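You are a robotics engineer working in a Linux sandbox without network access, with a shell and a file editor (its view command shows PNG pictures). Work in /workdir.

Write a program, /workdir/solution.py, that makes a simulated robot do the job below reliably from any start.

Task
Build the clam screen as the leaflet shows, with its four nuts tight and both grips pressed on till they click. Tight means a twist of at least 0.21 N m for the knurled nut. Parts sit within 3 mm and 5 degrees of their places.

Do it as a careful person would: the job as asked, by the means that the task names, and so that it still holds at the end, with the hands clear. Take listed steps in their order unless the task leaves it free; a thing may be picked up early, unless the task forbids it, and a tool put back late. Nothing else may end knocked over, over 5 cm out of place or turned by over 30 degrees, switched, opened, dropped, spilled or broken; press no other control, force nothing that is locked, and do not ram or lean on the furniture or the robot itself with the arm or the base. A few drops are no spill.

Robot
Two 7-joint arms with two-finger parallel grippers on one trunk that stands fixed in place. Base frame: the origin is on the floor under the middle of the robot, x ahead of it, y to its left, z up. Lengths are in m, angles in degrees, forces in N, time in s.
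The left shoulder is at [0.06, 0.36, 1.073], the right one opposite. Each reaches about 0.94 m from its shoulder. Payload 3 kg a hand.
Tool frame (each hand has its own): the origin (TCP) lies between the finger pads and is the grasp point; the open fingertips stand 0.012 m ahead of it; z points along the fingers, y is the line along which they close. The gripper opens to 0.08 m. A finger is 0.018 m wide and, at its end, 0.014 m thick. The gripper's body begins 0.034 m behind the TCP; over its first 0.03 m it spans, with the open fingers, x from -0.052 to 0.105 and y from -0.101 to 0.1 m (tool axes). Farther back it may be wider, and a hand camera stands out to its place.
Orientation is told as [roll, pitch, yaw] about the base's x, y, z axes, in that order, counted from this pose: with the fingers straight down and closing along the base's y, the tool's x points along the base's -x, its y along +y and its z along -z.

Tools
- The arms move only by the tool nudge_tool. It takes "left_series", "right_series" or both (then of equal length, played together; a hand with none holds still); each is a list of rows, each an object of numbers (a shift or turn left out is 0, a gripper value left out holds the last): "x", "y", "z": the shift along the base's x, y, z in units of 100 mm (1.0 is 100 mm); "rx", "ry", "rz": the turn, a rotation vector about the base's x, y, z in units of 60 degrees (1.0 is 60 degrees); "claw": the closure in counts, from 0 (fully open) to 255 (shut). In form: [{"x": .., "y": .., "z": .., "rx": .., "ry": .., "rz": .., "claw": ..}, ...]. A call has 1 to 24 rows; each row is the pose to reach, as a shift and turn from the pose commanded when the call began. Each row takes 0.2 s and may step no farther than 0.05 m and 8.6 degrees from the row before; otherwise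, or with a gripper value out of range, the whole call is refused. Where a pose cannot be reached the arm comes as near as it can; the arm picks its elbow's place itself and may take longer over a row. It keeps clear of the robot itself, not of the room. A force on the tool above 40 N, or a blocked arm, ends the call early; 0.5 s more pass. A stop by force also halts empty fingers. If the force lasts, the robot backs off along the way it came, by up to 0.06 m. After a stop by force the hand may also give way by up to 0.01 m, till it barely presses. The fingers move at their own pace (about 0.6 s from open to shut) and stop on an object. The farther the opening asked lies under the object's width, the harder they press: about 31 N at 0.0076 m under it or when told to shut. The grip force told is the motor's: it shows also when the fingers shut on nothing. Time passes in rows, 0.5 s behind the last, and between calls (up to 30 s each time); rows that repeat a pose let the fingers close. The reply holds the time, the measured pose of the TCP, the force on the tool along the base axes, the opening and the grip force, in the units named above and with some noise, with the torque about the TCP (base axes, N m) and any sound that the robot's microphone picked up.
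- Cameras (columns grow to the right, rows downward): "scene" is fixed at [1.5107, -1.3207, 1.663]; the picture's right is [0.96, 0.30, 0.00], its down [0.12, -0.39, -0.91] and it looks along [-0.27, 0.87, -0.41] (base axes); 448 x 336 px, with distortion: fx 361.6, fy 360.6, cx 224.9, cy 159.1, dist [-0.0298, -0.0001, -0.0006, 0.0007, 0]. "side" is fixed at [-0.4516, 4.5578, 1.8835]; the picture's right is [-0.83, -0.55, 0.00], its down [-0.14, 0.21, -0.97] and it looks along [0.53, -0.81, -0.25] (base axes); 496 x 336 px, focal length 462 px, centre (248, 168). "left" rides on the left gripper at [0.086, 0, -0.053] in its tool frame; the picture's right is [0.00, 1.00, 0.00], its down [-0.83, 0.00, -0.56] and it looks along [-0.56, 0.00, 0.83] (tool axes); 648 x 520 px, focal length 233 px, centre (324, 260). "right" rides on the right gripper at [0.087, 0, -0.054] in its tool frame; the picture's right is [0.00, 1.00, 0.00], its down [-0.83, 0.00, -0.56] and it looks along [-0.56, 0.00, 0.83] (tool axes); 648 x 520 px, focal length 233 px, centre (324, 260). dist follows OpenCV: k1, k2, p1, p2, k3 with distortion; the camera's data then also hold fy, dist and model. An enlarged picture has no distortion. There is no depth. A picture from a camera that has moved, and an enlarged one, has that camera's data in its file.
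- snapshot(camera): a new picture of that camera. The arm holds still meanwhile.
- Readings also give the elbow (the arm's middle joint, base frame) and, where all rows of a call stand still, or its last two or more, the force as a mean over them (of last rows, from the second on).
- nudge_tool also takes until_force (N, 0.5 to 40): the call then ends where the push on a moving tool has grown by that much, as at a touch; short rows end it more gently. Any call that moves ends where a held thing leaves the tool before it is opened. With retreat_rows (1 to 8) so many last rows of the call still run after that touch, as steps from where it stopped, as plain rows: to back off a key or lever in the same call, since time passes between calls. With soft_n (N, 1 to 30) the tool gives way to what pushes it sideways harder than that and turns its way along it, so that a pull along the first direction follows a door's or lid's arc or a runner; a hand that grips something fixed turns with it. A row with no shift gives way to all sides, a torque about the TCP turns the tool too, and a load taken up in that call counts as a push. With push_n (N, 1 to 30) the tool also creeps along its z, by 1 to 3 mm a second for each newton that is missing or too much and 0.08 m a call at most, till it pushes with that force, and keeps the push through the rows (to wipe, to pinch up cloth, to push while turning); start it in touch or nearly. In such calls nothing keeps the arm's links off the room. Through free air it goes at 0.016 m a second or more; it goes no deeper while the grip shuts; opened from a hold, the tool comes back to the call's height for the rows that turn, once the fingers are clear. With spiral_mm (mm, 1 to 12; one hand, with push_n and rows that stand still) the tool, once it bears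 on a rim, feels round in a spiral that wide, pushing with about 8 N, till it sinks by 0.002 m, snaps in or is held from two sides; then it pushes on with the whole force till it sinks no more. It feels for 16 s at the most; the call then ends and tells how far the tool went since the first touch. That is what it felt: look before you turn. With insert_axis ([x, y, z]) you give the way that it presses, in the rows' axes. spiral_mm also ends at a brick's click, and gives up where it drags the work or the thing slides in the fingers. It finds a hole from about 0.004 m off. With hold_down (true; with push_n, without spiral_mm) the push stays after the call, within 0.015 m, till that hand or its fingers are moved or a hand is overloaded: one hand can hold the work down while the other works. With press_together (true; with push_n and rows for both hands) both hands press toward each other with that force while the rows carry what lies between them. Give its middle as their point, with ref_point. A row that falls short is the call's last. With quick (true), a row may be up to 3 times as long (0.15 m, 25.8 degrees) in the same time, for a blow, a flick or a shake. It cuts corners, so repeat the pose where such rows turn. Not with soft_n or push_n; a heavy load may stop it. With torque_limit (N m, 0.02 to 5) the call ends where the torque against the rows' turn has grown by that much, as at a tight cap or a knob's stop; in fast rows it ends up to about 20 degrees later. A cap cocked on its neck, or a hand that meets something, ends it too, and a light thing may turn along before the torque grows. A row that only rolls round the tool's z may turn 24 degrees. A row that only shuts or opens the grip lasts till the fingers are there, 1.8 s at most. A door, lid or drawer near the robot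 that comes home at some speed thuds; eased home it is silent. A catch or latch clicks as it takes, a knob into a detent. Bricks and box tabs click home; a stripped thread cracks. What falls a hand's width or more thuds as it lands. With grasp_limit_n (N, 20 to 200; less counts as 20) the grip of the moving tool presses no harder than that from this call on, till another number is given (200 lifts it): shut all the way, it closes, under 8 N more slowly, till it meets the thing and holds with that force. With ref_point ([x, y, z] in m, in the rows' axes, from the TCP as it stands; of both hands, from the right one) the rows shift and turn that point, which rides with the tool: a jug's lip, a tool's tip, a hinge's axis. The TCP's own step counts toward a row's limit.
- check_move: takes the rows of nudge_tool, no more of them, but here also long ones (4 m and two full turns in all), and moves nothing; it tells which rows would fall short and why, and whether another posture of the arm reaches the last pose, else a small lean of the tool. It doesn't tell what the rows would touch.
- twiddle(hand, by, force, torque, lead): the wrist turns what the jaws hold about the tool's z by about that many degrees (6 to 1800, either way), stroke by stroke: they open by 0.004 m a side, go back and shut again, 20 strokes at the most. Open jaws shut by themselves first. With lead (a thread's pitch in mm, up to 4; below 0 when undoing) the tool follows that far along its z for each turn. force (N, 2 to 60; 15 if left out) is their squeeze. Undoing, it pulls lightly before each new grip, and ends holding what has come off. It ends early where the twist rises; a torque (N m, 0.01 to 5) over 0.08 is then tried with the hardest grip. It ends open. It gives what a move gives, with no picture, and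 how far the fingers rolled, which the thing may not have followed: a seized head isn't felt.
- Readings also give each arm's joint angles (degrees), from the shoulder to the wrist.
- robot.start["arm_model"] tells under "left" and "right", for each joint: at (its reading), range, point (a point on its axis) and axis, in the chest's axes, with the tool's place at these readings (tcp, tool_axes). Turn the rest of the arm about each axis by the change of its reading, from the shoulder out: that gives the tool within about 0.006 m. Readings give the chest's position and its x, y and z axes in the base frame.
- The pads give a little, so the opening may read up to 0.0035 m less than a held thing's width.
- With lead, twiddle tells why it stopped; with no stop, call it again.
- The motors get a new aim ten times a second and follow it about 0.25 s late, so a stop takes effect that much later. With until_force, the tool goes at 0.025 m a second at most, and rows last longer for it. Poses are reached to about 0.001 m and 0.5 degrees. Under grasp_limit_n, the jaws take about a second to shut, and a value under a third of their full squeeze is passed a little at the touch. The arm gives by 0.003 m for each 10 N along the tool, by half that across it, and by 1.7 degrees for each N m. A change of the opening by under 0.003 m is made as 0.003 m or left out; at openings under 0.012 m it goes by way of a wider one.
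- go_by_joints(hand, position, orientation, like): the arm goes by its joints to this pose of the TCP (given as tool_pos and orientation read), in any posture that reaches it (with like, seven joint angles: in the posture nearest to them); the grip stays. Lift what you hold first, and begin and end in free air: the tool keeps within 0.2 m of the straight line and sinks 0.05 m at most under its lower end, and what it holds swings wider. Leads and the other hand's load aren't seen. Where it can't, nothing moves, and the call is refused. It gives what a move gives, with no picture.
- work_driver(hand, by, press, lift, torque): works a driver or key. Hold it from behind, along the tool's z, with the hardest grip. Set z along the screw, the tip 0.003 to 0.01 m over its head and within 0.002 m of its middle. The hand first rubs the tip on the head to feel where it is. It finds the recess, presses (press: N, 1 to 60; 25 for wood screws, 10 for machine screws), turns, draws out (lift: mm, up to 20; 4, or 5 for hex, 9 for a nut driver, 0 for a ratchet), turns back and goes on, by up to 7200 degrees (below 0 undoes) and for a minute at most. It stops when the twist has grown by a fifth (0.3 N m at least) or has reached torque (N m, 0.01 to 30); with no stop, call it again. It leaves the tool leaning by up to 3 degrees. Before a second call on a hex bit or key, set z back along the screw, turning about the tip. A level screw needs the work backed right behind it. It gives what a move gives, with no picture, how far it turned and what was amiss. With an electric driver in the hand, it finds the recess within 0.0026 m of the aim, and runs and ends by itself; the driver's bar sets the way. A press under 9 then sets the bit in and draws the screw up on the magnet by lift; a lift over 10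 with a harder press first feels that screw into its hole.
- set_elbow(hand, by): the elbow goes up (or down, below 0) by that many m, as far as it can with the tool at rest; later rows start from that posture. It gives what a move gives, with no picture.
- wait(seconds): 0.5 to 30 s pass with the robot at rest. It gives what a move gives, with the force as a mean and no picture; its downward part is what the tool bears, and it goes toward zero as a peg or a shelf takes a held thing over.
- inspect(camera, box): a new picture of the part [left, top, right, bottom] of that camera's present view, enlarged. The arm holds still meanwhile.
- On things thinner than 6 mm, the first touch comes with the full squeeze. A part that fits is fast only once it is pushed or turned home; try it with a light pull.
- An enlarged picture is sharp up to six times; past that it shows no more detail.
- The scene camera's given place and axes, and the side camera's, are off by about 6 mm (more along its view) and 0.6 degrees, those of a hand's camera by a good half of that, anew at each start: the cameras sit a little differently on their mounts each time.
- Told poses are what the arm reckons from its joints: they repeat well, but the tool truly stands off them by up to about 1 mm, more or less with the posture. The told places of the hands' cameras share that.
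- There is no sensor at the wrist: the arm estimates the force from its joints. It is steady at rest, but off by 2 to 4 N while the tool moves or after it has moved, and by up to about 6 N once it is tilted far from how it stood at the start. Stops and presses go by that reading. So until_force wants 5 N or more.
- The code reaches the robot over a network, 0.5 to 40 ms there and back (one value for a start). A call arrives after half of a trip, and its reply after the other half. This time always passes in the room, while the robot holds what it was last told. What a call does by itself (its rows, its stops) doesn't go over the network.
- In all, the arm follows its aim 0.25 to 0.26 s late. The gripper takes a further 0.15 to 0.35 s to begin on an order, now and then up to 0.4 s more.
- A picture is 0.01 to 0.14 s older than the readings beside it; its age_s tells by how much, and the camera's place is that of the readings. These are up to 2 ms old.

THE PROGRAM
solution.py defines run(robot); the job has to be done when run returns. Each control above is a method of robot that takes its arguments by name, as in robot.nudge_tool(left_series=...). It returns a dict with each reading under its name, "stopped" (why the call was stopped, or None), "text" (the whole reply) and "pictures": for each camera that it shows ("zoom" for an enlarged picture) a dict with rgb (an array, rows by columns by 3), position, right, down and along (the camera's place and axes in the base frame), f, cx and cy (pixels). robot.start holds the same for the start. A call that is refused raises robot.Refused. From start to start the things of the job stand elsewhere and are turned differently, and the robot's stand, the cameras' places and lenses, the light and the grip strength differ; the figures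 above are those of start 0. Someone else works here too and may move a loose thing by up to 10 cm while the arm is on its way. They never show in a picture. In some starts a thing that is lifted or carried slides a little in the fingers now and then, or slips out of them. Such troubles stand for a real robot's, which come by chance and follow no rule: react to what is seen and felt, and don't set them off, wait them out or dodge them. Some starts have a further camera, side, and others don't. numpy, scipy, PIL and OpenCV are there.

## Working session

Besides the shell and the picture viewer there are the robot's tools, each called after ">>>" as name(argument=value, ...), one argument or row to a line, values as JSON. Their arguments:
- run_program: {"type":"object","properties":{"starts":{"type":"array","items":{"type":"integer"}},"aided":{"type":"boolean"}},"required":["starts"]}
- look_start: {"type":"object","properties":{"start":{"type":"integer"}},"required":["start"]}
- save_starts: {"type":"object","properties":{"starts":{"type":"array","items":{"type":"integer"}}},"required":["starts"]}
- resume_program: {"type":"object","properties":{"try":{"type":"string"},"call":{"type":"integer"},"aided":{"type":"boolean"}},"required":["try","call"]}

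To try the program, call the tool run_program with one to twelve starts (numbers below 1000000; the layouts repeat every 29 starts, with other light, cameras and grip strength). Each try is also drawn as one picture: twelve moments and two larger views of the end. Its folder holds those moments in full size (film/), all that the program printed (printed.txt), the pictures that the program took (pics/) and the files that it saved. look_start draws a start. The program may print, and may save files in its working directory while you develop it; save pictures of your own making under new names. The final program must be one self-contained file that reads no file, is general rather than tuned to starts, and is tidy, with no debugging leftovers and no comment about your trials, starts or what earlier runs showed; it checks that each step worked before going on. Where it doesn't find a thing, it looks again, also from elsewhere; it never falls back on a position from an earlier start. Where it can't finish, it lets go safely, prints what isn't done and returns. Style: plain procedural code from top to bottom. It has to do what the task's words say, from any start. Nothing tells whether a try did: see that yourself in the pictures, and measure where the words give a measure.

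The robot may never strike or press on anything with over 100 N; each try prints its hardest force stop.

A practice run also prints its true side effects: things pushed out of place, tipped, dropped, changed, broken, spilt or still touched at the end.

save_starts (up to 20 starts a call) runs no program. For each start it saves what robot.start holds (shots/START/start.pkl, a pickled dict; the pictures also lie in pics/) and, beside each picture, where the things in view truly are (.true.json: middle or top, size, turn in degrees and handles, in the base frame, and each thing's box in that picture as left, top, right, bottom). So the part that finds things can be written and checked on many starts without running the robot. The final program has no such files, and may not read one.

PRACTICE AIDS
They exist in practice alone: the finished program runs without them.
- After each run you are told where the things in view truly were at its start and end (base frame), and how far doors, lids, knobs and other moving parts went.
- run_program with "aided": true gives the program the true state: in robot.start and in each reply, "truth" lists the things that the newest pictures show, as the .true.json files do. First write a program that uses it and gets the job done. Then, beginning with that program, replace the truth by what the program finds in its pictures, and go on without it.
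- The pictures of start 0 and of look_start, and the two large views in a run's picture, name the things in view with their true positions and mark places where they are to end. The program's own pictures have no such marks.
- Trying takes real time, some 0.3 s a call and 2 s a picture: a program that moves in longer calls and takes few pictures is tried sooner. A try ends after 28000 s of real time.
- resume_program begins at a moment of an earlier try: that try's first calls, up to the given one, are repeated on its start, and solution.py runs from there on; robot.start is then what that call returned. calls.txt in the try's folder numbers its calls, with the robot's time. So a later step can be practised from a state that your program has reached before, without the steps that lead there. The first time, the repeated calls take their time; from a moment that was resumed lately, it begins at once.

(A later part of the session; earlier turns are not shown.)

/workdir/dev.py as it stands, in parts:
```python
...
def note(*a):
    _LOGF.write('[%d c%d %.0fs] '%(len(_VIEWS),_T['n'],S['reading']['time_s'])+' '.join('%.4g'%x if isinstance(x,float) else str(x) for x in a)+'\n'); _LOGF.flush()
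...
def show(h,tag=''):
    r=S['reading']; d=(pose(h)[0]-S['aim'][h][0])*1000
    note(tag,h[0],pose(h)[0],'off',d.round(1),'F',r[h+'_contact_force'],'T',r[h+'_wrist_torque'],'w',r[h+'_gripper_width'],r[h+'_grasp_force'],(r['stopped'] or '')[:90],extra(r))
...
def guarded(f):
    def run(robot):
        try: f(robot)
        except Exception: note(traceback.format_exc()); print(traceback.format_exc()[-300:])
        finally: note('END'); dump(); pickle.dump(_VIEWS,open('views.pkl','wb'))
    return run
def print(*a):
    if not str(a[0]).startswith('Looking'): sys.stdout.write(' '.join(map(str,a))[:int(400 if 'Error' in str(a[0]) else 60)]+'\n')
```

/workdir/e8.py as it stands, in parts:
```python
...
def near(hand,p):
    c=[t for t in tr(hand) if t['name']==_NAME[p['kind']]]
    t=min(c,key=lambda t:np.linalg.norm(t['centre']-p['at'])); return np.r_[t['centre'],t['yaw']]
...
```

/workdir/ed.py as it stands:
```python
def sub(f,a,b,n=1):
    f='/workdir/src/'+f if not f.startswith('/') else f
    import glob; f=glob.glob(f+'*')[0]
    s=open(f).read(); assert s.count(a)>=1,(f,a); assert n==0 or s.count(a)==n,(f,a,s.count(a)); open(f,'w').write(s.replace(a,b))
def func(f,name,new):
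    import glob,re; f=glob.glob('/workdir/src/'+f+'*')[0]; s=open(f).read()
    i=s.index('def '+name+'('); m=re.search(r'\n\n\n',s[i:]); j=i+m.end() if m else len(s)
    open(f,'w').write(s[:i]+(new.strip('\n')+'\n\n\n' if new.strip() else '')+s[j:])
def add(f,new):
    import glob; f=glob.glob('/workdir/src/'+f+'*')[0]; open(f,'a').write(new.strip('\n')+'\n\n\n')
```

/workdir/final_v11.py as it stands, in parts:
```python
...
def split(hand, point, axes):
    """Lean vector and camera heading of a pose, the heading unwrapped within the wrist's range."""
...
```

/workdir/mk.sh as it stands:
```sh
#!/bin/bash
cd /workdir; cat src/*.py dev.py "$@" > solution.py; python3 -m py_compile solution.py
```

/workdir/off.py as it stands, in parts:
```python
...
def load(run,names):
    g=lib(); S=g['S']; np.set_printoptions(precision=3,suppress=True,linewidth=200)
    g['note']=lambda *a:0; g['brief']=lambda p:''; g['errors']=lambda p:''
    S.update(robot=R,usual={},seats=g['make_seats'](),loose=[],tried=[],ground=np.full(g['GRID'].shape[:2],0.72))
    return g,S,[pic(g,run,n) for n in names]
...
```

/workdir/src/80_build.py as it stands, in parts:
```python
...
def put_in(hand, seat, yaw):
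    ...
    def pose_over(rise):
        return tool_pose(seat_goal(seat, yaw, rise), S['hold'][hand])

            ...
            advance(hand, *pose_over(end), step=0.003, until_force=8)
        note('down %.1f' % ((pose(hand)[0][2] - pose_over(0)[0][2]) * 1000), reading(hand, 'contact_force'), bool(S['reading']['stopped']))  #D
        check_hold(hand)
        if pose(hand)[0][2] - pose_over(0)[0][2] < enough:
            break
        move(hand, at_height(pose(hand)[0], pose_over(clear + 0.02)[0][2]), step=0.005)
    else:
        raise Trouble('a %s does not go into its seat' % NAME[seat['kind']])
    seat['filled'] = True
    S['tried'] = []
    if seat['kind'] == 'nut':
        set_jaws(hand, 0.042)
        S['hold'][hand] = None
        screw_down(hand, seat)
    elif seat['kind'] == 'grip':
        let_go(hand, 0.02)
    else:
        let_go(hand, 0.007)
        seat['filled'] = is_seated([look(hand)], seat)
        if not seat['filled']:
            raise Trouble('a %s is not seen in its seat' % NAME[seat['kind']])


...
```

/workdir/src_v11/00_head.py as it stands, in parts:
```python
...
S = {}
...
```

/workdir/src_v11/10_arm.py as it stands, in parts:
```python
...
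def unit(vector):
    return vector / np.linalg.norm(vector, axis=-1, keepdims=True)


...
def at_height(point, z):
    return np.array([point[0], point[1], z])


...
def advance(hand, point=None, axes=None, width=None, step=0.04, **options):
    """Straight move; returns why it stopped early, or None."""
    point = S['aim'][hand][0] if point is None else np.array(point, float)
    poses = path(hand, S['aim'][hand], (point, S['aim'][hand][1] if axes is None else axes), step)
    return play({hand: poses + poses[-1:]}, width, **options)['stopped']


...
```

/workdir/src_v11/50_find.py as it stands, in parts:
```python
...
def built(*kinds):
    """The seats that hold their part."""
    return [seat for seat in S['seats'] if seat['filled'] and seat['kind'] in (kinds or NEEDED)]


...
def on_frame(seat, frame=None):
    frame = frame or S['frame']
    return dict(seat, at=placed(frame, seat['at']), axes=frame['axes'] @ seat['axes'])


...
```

View /workdir/v/a.png

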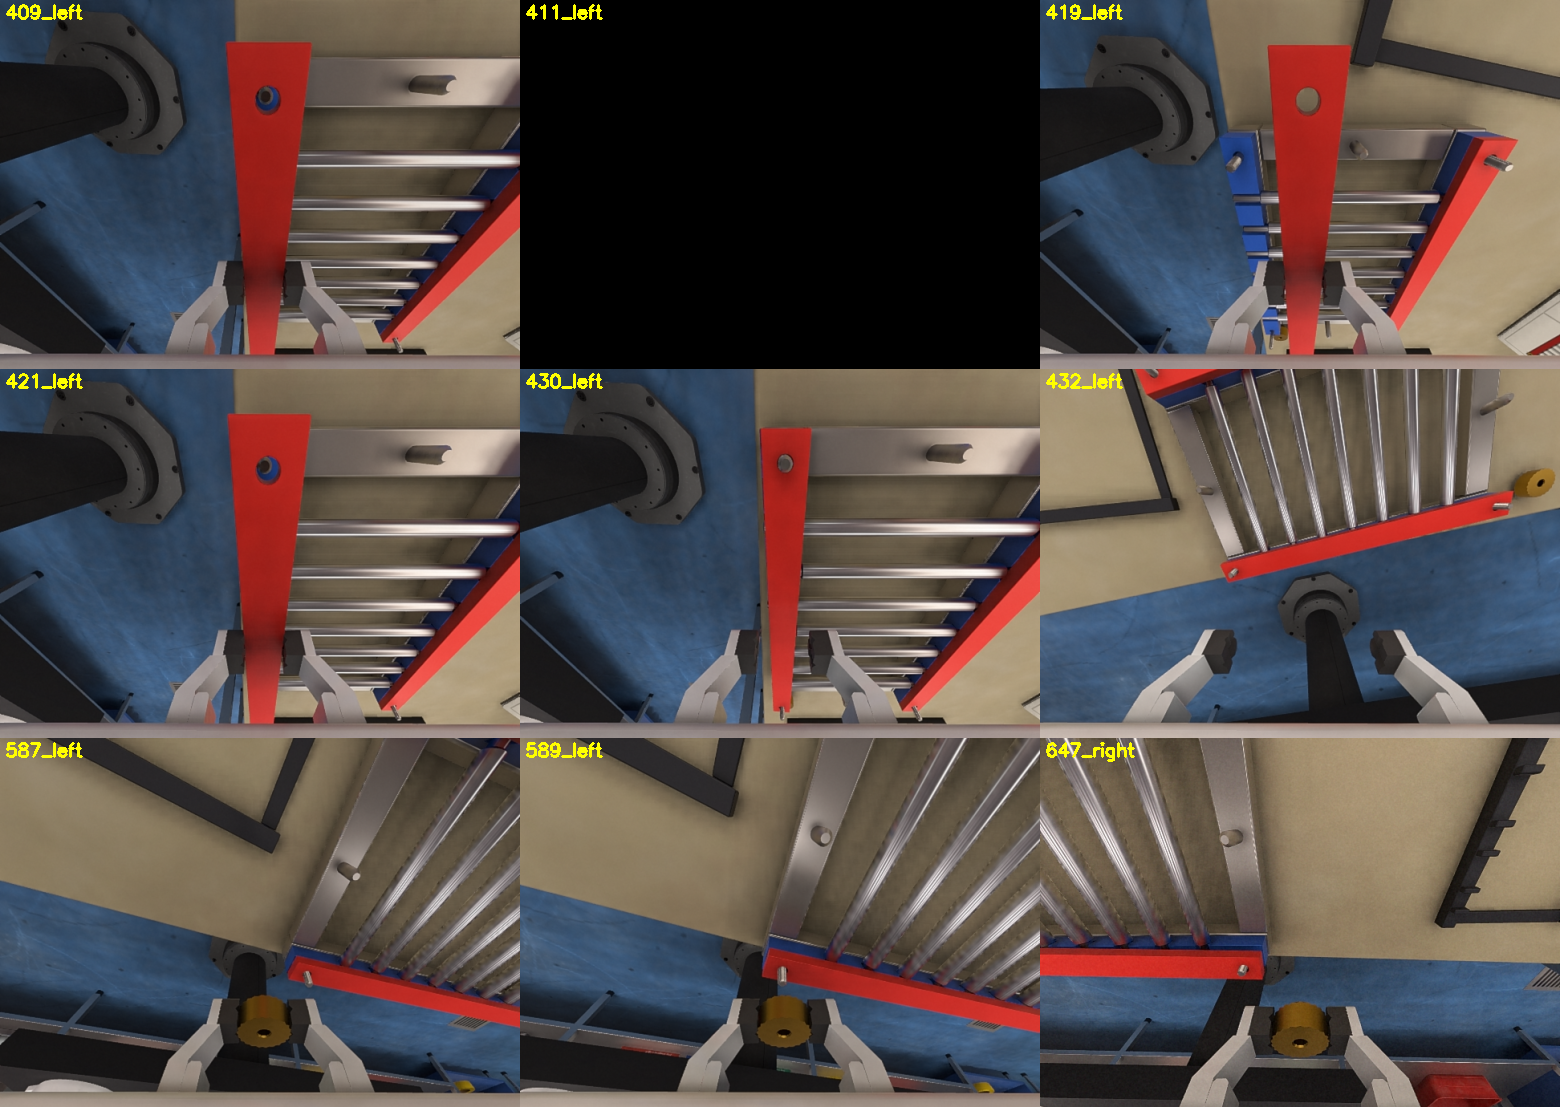

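```bash
cd /workdir && python3 - <<'E'
import cv2,numpy as np
P='runs/057_start911/pics/%s.png'
def crop(k,x0,y0,x1,y1,W=760):
    im=cv2.imread(P%k)[y0:y1,x0:x1]; im=cv2.resize(im,None,fx=W/(x1-x0),fy=W/(x1-x0),interpolation=cv2.INTER_CUBIC); cv2.putText(im,k,(5,18),0,0.6,(0,255,255),2); return im
a=np.hstack([crop('419_left',200,190,390,340),crop('407_left',200,190,390,340)])
b=np.hstack([crop('589_left',290,220,560,340),crop('649_right',60,200,330+0,320)])
c=np.hstack([crop('432_left',220,120,600,280),crop('757_right',20,230,400,390)])
cv2.imwrite('v/a.png',np.vstack([a,b,c]))
E
```

```text
(no output)
```

View /workdir/v/a.png

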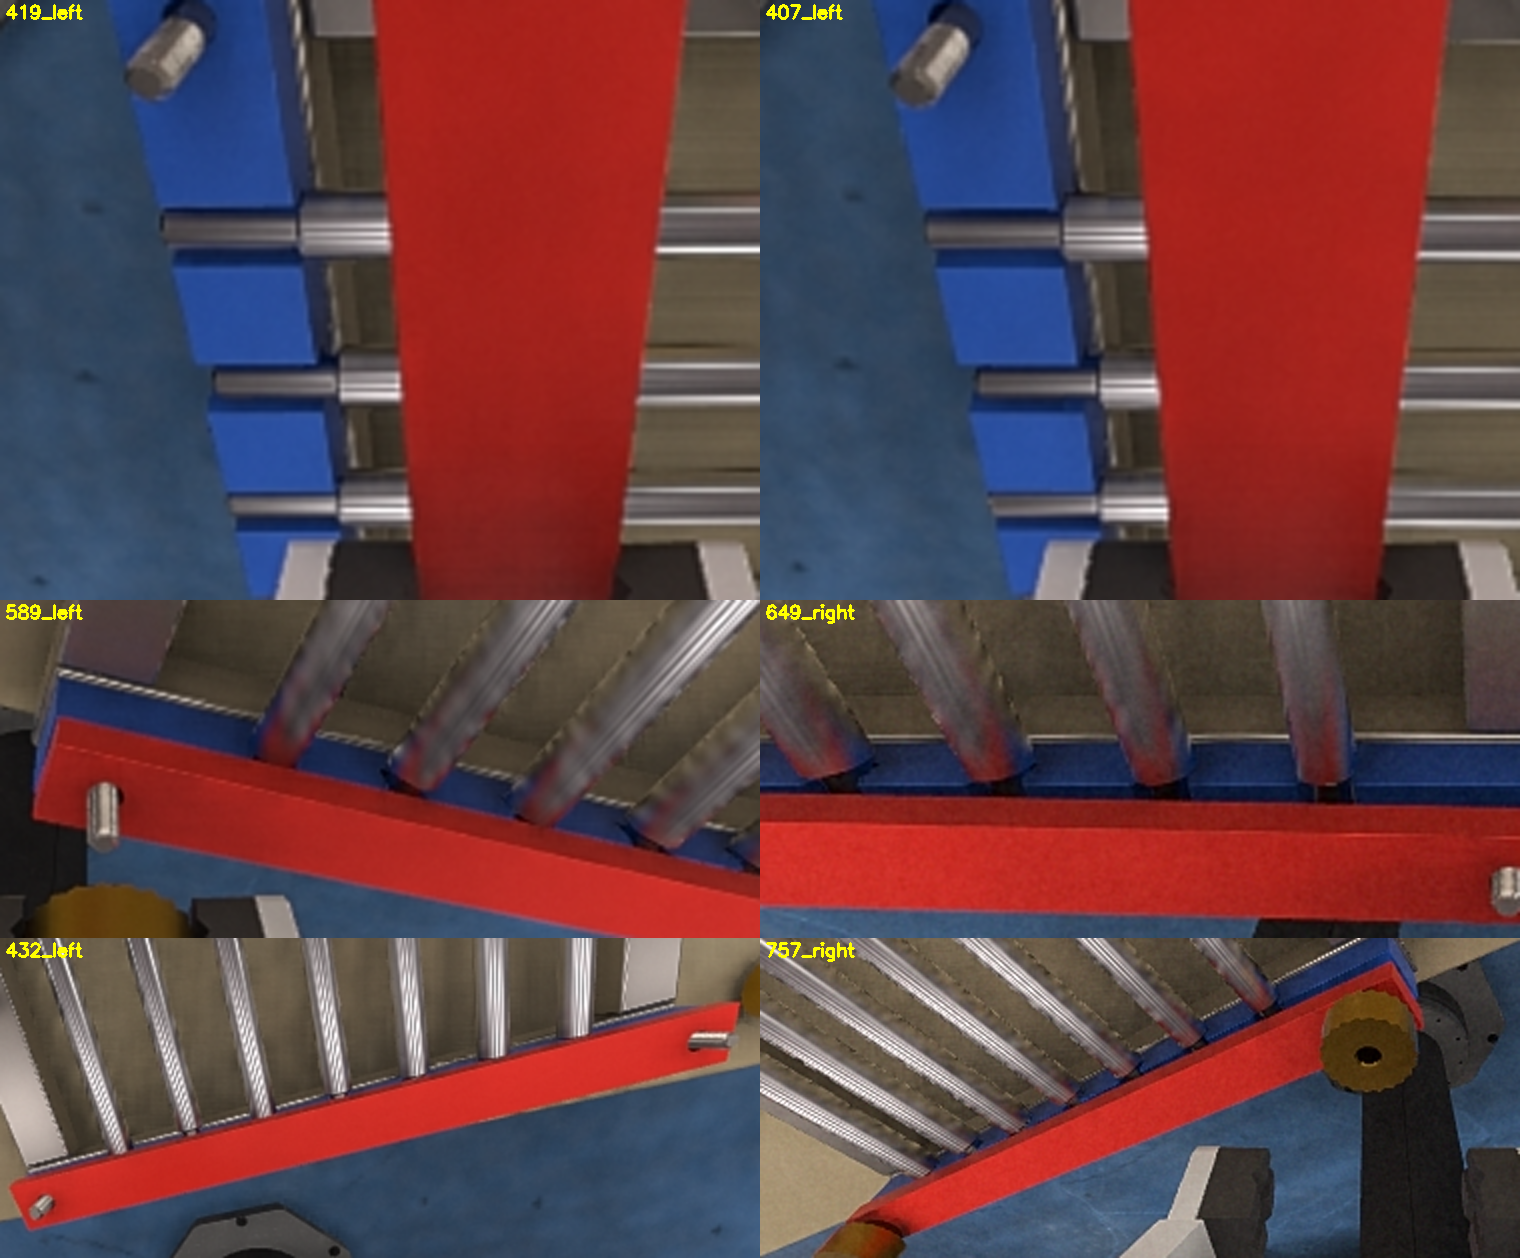

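```bash
cd /workdir && cp solution.py final_v11.py && python3 - <<'E'
import glob,re,numpy as np
rows=[]
for f in sorted(glob.glob('runs/0[345]*/log.txt')):
    kind=None;down=None;tw=[]
    for l in open(f):
        w=l.split('] ',1)[-1].split()
        if not w: continue
        if w[0]=='plan': kind=w[3]
        if w[0]=='down' and kind=='red': down=float(w[1])
        if w[0]=='flat' and w[2]=='red' and down is not None:
            c=[float(x) for x in re.findall(r'\[([^\[\]]*)\]\s*$',l)[0].split()]; rows.append((down,*c,f.split('/')[1])); down=None
a=np.array([r[:3] for r in rows]); print(len(a))
print('down',np.percentile(a[:,0],[0,10,50,90,97,100])); print('flat max',np.percentile(a[:,1:].max(1),[0,10,50,90,97,100]))
print(sorted(rows,key=lambda r:-max(r[1:3]))[:10]); print(sorted(rows,key=lambda r:-r[0])[:8])
E
cat > solution.py <<'E'
def run(robot):
    for t in robot.snapshot(camera='left')['truth']:
        if t['name'] in ('clamp strip','notched strip','screen bar'): print(t['name'][:7],t['centre'],t['yaw'],t['tilt'],t.get('size'))
E
```

```text
65
down [-0.9   -0.66  -0.2    0.8    1.508  1.7  ]
flat max [-1.5   -0.7    0.     1.4    2.144  5.7  ]
[(-0.9, 5.7, 1.6, '047_start668'), (0.2, -1.4, 3.8, '047_start671'), (-0.5, 2.0, -2.3, '047_start670'), (1.2, 1.2, 2.0, '051_start676'), (0.2, 1.8, -0.2, '047_start669'), (-0.2, 1.4, 1.5, '047_start665'), (-0.2, -1.8, 1.4, '047_start661'), (0.8, -1.3, 1.4, '051_start674'), (-0.5, -1.4, 1.0, '055_start691'), (-0.4, -2.1, 0.8, '047_start663')]
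[(1.7, -0.2, -0.2, '047_start667'), (1.6, -1.8, -0.0, '051_start675'), (1.5, 0.7, -0.0, '051_start676'), (1.2, 1.2, 2.0, '051_start676'), (1.0, -0.6, -0.4, '051_start674'), (1.0, -2.0, -0.2, '055_start690'), (0.8, -1.2, -1.0, '051_start672'), (0.8, -1.3, 1.4, '051_start674')]
```

>>> resume_program(
  try="057_start911",
  call=388,
  aided=true,
)

```text
start 911: the program ran to its end; ended at 683 s after 1 calls; force stops 0; side effects: none; picture: runs/058_start911/film.png
truly, at the start (base frame, m): screen frame middle [0.775, -0.081, 0.749], turned -86.0 degrees; notched strip middle [0.739, 0.133, 0.74], turned -7.0 degrees; clamp strip middle [0.745, 0.186, 0.736], turned -7.0 degrees; notched strip middle [0.752, 0.24, 0.74], turned -7.0 degrees; clamp strip middle [0.706, 0.373, 0.727], turned 143.0 degrees; screen bar middle [0.599, -0.429, 0.738], turned 3.0 degrees; screen bar middle [0.642, -0.427, 0.738], turned 3.0 degrees; screen bar middle [0.685, -0.425, 0.738], turned 3.0 degrees; screen bar middle [0.728, -0.422, 0.738], turned 3.0 degrees; screen bar middle [0.771, -0.42, 0.738], turned 3.0 degrees; screen bar middle [0.814, -0.418, 0.738], turned 3.0 degrees; screen bar middle [0.858, -0.416, 0.738], turned -177.0 degrees; hand grip middle [0.552, 0.074, 0.732], turned -72.0 degrees; hand grip middle [0.564, -0.016, 0.732], turned -155.0 degrees; knurled nut middle [0.63, -0.242, 0.729], turned 133.0 degrees; knurled nut middle [0.622, 0.064, 0.729], turned 67.0 degrees
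truly, at the end (base frame, m): screen frame middle [0.629, -0.06, 0.749], turned -88.0 degrees; notched strip middle [0.543, -0.063, 0.748], turned 92.0 degrees; clamp strip middle [0.544, -0.064, 0.761], turned -88.0 degrees; notched strip middle [0.714, -0.057, 0.748], turned -88.0 degrees; clamp strip middle [0.714, -0.057, 0.76], turned 92.0 degrees; screen bar middle [0.629, -0.06, 0.752], turned 92.0 degrees; screen bar middle [0.631, -0.159, 0.752], turned -88.0 degrees; screen bar middle [0.63, -0.126, 0.752], turned -88.0 degrees; screen bar middle [0.629, -0.093, 0.752], turned -88.0 degrees; screen bar middle [0.626, -0.027, 0.752], turned -88.0 degrees; screen bar middle [0.627, 0.006, 0.752], turned -88.0 degrees; screen bar middle [0.623, 0.039, 0.752], turned -88.0 degrees; hand grip middle [0.772, 0.426, 0.732], turned 87.0 degrees; hand grip middle [0.731, -0.583, 0.732], turned 61.0 degrees; knurled nut middle [0.63, -0.572, 0.729], turned -23.0 degrees; knurled nut middle [0.617, 0.367, 0.729], turned -112.0 degrees
notched [0.543, -0.063, 0.748] 92.0 0 [0.296, 0.022, 0.016]
clamp s [0.544, -0.064, 0.761] -88.0 4 [0.296, 0.022, 0.009]
notched [0.714, -0.057, 0.748] -88.0 0 [0.296, 0.022, 0.016]
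clamp s [0.714, -0.057, 0.76] 92.0 0 [0.296, 0.022, 0.009]
screen  [0.629, -0.06, 0.752] 92.0 90 [0.012, 0.012, 0.192]
screen  [0.631, -0.159, 0.752] -88.0 90 [0.012, 0.012, 0.192]
screen  [0.63, -0.126, 0.752] -88.0 90 [0.012, 0.012, 0.192]
screen  [0.629, -0.093, 0.752] -88.0 90 [0.012, 0.012, 0.192]
screen  [0.626, -0.027, 0.752] -88.0 90 [0.012, 0.012, 0.192]
screen  [0.627, 0.006, 0.752] -88.0 90 [0.012, 0.012, 0.192]
screen  [0.623, 0.039, 0.752] -88.0 90 [0.012, 0.012, 0.192]
```

```bash
cd /workdir && cp final_v11.py solution.py && md5sum solution.py
```

```text
401ca0506c3da74d5e45fddd1312646f  solution.py
```

```bash
cd /workdir && cat > p8.py <<'E'
from ed import *
sub('80','''    seat['filled'] = True
    S['tried'] = []
    if seat['kind'] == 'nut':
''','''    seat['filled'] = True
    S['tried'] = []
    if seat['kind'] == 'red':
        # Pushed outwards against its studs, a clamp strip cannot ride on the shoulders of the bars.
        outward = unit(at_height(on_frame(seat)['at'] - S['frame']['at'], 0))
        advance(hand, pose_over(end)[0] + outward * 0.0018, step=0.001, until_force=9)
        show(hand, 'outward')  #D
    if seat['kind'] == 'nut':
''')
E
python3 p8.py; python3 - <<'E'
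import glob,json,cv2,numpy as np
fs=sorted(glob.glob('runs/057_start725/pics/*.json'))
for f in fs[-34:-20]: print(f.split('/')[-1][:-5],json.load(open(f))['position'],end='; ')
E
echo; grep -hE "DROP|left the" -B3 runs/047_start667/log.txt runs/047_start670/log.txt | sed 's/  */ /g' | cut -c1-200 | tail -14
```

```text
411_left [0.6343, 0.0363, 0.9548]; 413_left [0.6121, -0.086, 0.9591]; 416_left [0.4886, 0.1355, 0.8728]; 418_left [0.5497, 0.1007, 0.8728]; 424_left [0.6422, 0.0872, 0.8824]; 426_left [0.6842, 0.0721, 0.8623]; 476_right [0.5715, -0.2917, 0.8737]; 478_right [0.5896, -0.2241, 0.874]; 484_right [0.6676, -0.1261, 0.8833]; 486_right [0.6976, -0.0931, 0.8636]; 535_right [0.614, -0.3822, 0.8731]; 537_right [0.6684, -0.3377, 0.8726]; 544_right [0.5136, 0.1055, 0.8831]; 546_right [0.5115, 0.1516, 0.8631]; 
[122 c581 1458s] !! nudge_tool stopped in row 3 (right hand): the held thing left the tool; the commanded pose is now the measured one
[122 c581 1458s] TROUBLE stopped in row 3 (right hand): the held thing left the tool; the commanded pose is now the measured one travel < hover < put_in < fill < work_on < build
--
[25 c82 162s] lie {'nut': '1.000', 'leaning': '0.947', 'on edge': '0.939', 'upturned': '0.880'} 0.72
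[25 c82 162s] take right nut [ 0.6277 -0.199 0.729 ] y0.00 t0.0 seen 0.86 miss 0.00 -> nut [ 0.627 -0.1989 0.729 ] y-0.00 t0.0 seen 1.00 miss 0.37 X hold [0. 0. 0.0055] 0.042 1.782
[25 c85 168s] gripped r [ 0.6274 -0.1982 0.7338] off [ 0.4 0.7 -0.7] F [-0.5, 0.3, -1.3] T [-0.21, -0.26, 0.09] w 0.0269 24.2 
[25 c86 170s] !! nudge_tool stopped in row 6 (right hand): the held thing left the tool; the commanded pose is now the measured one
[25 c86 170s] TROUBLE stopped in row 6 (right hand): the held thing left the tool; the commanded pose is now the measured one move < lift < shift_part < bring_frame < work_on < build
--
[116 c518 1225s] lie {'nut': '1.000', 'leaning': '0.952', 'on edge': '0.934', 'upturned': '0.903'} 0.72
[116 c518 1225s] take left nut [0.6212 0.3031 0.729 ] y0.00 t0.0 seen 0.84 miss 0.00 -> nut [0.6206 0.3034 0.729 ] y0.00 t0.0 seen 1.00 miss 0.29 E0,-0,0 t0 hold [0. 0. 0.0055] 0.042 1.72
[116 c521 1231s] gripped l [0.6207 0.3028 0.7345] off [ 0.1 -0.6 0. ] F [-0.3, -0.4, 2.4] T [-0.13, 0.09, 0.19] w 0.0269 23.9 
[116 c523 1234s] !! nudge_tool stopped in row 5 (left hand): the held thing left the tool; the commanded pose is now the measured one
[116 c523 1234s] TROUBLE stopped in row 5 (left hand): the held thing left the tool; the commanded pose is now the measured one travel < hover < put_in < fill < work_on < build
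```

```bash
cd /workdir && python3 - <<'E'
import glob,json,cv2,numpy as np
fs=sorted(glob.glob('runs/057_start725/pics/*.png'))
i=[k for k,f in enumerate(fs) if '546_right' in f][0]
print([f.split('/')[-1][:-4] for f in fs[i-6:i+6]])
n=['411_left','413_left','416_left','418_left']
j=[k for k,f in enumerate(fs) if '411_left' in f][0]
print([f.split('/')[-1][:-4] for f in fs[j-12:j+2]])
ims=[]
for f in fs[j-6:j+3]:
    im=cv2.resize(cv2.imread(f)[:460],(432,307),interpolation=cv2.INTER_AREA); cv2.putText(im,f.split('/')[-1][:-4],(5,18),0,0.6,(0,255,255),2); ims.append(im)
for f in fs[15:45]: print(f.split('/')[-1][:-4],np.round(json.load(open(f[:-3]+'json'))['position'],2),end='; ')
E
grep -n wait runs/057_start725/calls.txt
```

```text
['478_right', '484_right', '486_right', '535_right', '537_right', '544_right', '546_right', '597_left', '599_left', '602_right', '604_right', '609_left']
['361_left', '368_left', '370_left', '379_left', '381_left', '383_left', '386_left', '389_left', '391_left', '397_left', '399_left', '409_left', '411_left', '413_left']
035_left [0.62 0.02 0.9 ]; 037_left [0.68 0.08 0.89]; 040_left [0.67 0.1  0.89]; 042_left [0.42 0.15 0.85]; 044_left [0.61 0.03 0.9 ]; 047_left [ 0.51 -0.04  0.9 ]; 050_left [0.52 0.08 0.87]; 052_left [0.53 0.01 0.87]; 064_right [0.65 0.03 1.13]; 066_right [ 0.65 -0.31  1.13]; 070_left [ 0.65 -0.03  1.13]; 073_left [0.65 0.31 1.13]; 076_left [0.61 0.1  0.88]; 078_left [0.68 0.1  0.87]; 093_right [ 0.59 -0.16  0.87]; 095_right [ 0.64 -0.11  0.87]; 110_right [ 0.6  -0.15  0.87]; 112_right [ 0.63 -0.09  0.87]; 126_left [0.71 0.14 0.91]; 127_right [ 0.73 -0.16  0.91]; 137_left [0.54 0.18 0.91]; 138_right [ 0.51 -0.13  0.91]; 141_left [0.73 0.28 0.94]; 145_left [0.65 0.34 0.88]; 147_left [0.65 0.27 0.88]; 154_left [0.72 0.16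 0.88]; 156_left [0.76 0.11 0.86]; 166_left [0.76 0.12 0.85]; 168_left [0.76 0.04 0.95]; 170_left [ 0.74 -0.08  0.95]; 48:48 91.2 s wait
537:537 1368.7 s wait
548:548 1393.4 s wait
560:560 1419.2 s wait
573:573 1445.9 s wait
586:586 1473.0 s wait
598:598 1498.9 s wait
```

```bash
cd /workdir && python3 - <<'E'
import glob,json,cv2,numpy as np
fs=sorted(glob.glob('runs/057_start725/pics/*.png'))
i=[k for k,f in enumerate(fs) if '546_right' in f][0]
for f in fs[i-16:i+8]: print(f.split('/')[-1][:-4],np.round(json.load(open(f[:-3]+'json'))['position'],2),end='; ')
ims=[]
for f in fs[i+1:i+5]:
    im=cv2.resize(cv2.imread(f)[:460],(540,383),interpolation=cv2.INTER_AREA); cv2.putText(im,f.split('/')[-1][:-4],(5,18),0,0.6,(0,255,255),2); ims.append(im)
cv2.imwrite('v/a.png',np.vstack([np.hstack(ims[:2]),np.hstack(ims[2:])]))
E
echo; sed -n '526,548p' runs/057_start725/calls.txt | tr '\n' ';'
```

```text
397_left [0.63 0.16 0.88]; 399_left [0.59 0.12 0.86]; 409_left [0.59 0.12 0.86]; 411_left [0.63 0.04 0.95]; 413_left [ 0.61 -0.09  0.96]; 416_left [0.49 0.14 0.87]; 418_left [0.55 0.1  0.87]; 424_left [0.64 0.09 0.88]; 426_left [0.68 0.07 0.86]; 476_right [ 0.57 -0.29  0.87]; 478_right [ 0.59 -0.22  0.87]; 484_right [ 0.67 -0.13  0.88]; 486_right [ 0.7  -0.09  0.86]; 535_right [ 0.61 -0.38  0.87]; 537_right [ 0.67 -0.34  0.87]; 544_right [0.51 0.11 0.88]; 546_right [0.51 0.15 0.86]; 597_left [ 0.63 -0.05  1.15]; 599_left [0.62 0.29 1.15]; 602_right [0.63 0.06 1.14]; 604_right [ 0.63 -0.28  1.15]; 609_left [0.71 0.03 1.1 ]; 611_left [0.71 0.37 1.1 ]; 614_right [ 0.71 -0.03  1.1 ]; 
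526 1353.8 s nudge_tool;527 1355.5 s nudge_tool;528 1356.5 s nudge_tool;529 1358.2 s nudge_tool;530 1359.2 s nudge_tool;531 1360.7 s nudge_tool;532 1361.6 s nudge_tool;533 1363.3 s nudge_tool;534 1364.4 s nudge_tool;535 1365.9 s nudge_tool;536 1367.2 s nudge_tool;537 1368.7 s wait;538 1372.4 s nudge_tool;539 1376.3 s nudge_tool;540 1376.3 s snapshot;541 1378.6 s nudge_tool;542 1378.6 s snapshot;543 1382.4 s nudge_tool;544 1386.1 s nudge_tool;545 1386.1 s snapshot;546 1388.6 s nudge_tool;547 1388.6 s snapshot;548 1393.4 s wait;
```

View /workdir/v/a.png

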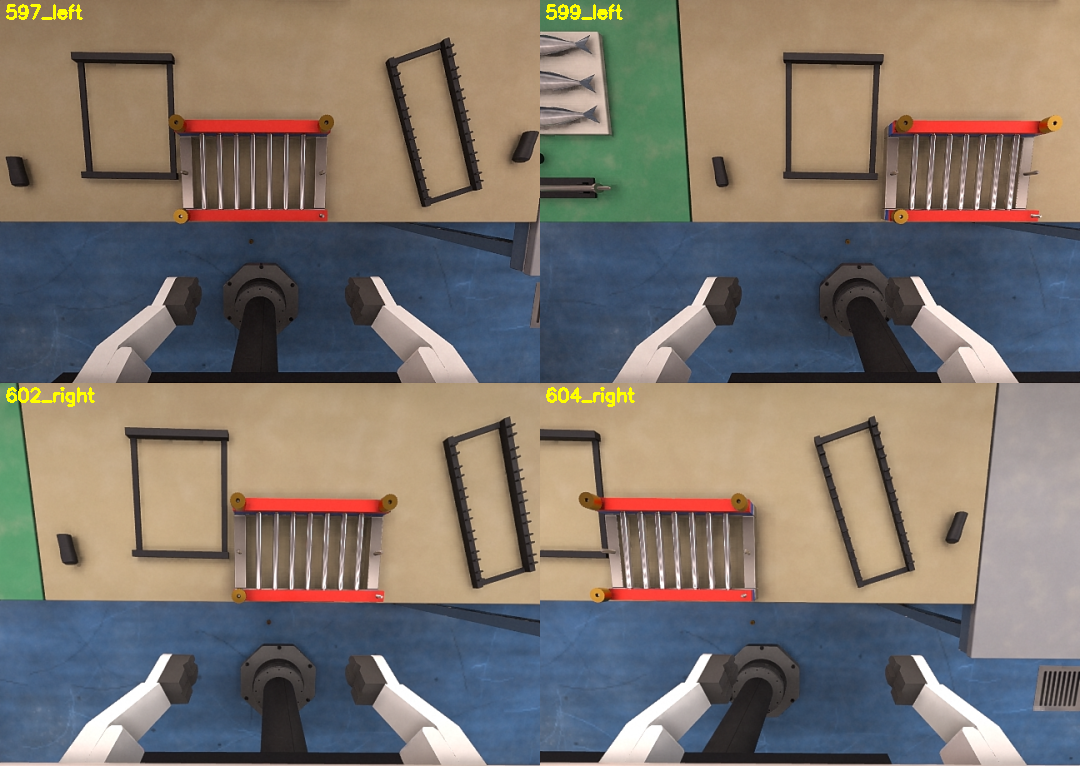

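```bash
cd /workdir && cat > e14.py <<'E'
_make_seats=make_seats; _advance=advance; _fasten=fasten; _put_in=put_in; _P={}
def make_seats():
    seats=_make_seats()
    for i,s in enumerate(x for x in seats if x['kind']=='bar'): s['at'][1]+=0.0012*(-1)**i
    return seats
def put_in(hand,seat,yaw):
    if seat['kind']=='red':
        _P.setdefault('odd',int(abs(S['frame']['at'][1])*1e6)%2)
        _P['push']=bool((len(built('red'))+_P['odd'])%2); seat['pushed']=_P['push']
    _put_in(hand,seat,yaw)
def advance(hand,point=None,axes=None,width=None,step=0.04,**o):
    if step==0.001 and not _P['push']: return None
    return _advance(hand,point,axes,width,step,**o)
def fasten(seat):
    _fasten(seat)
    if seat['kind']=='red':
        T=_T['truth']; near=lambda n:min([t for t in T if t['name']==n],key=lambda t:np.linalg.norm(t['centre']-on_frame(seat)['at']))
        r,b=near('clamp strip'),near('notched strip'); out=unit(at_height(on_frame(seat)['at']-S['frame']['at'],0))
        note('RED pushed',seat['pushed'],'z',r['centre'][2],'tilt',r['tilt'],'out %.1f'%((np.array(r['centre'])-b['centre'])@out*1000))
        if len(built('red'))==2: raise SystemError
def _exp(robot,f=run):
    try: f(robot)
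    except SystemError: pass
run=guarded(_exp)
E
./mk.sh e14.py
```

```text
(no output)
```

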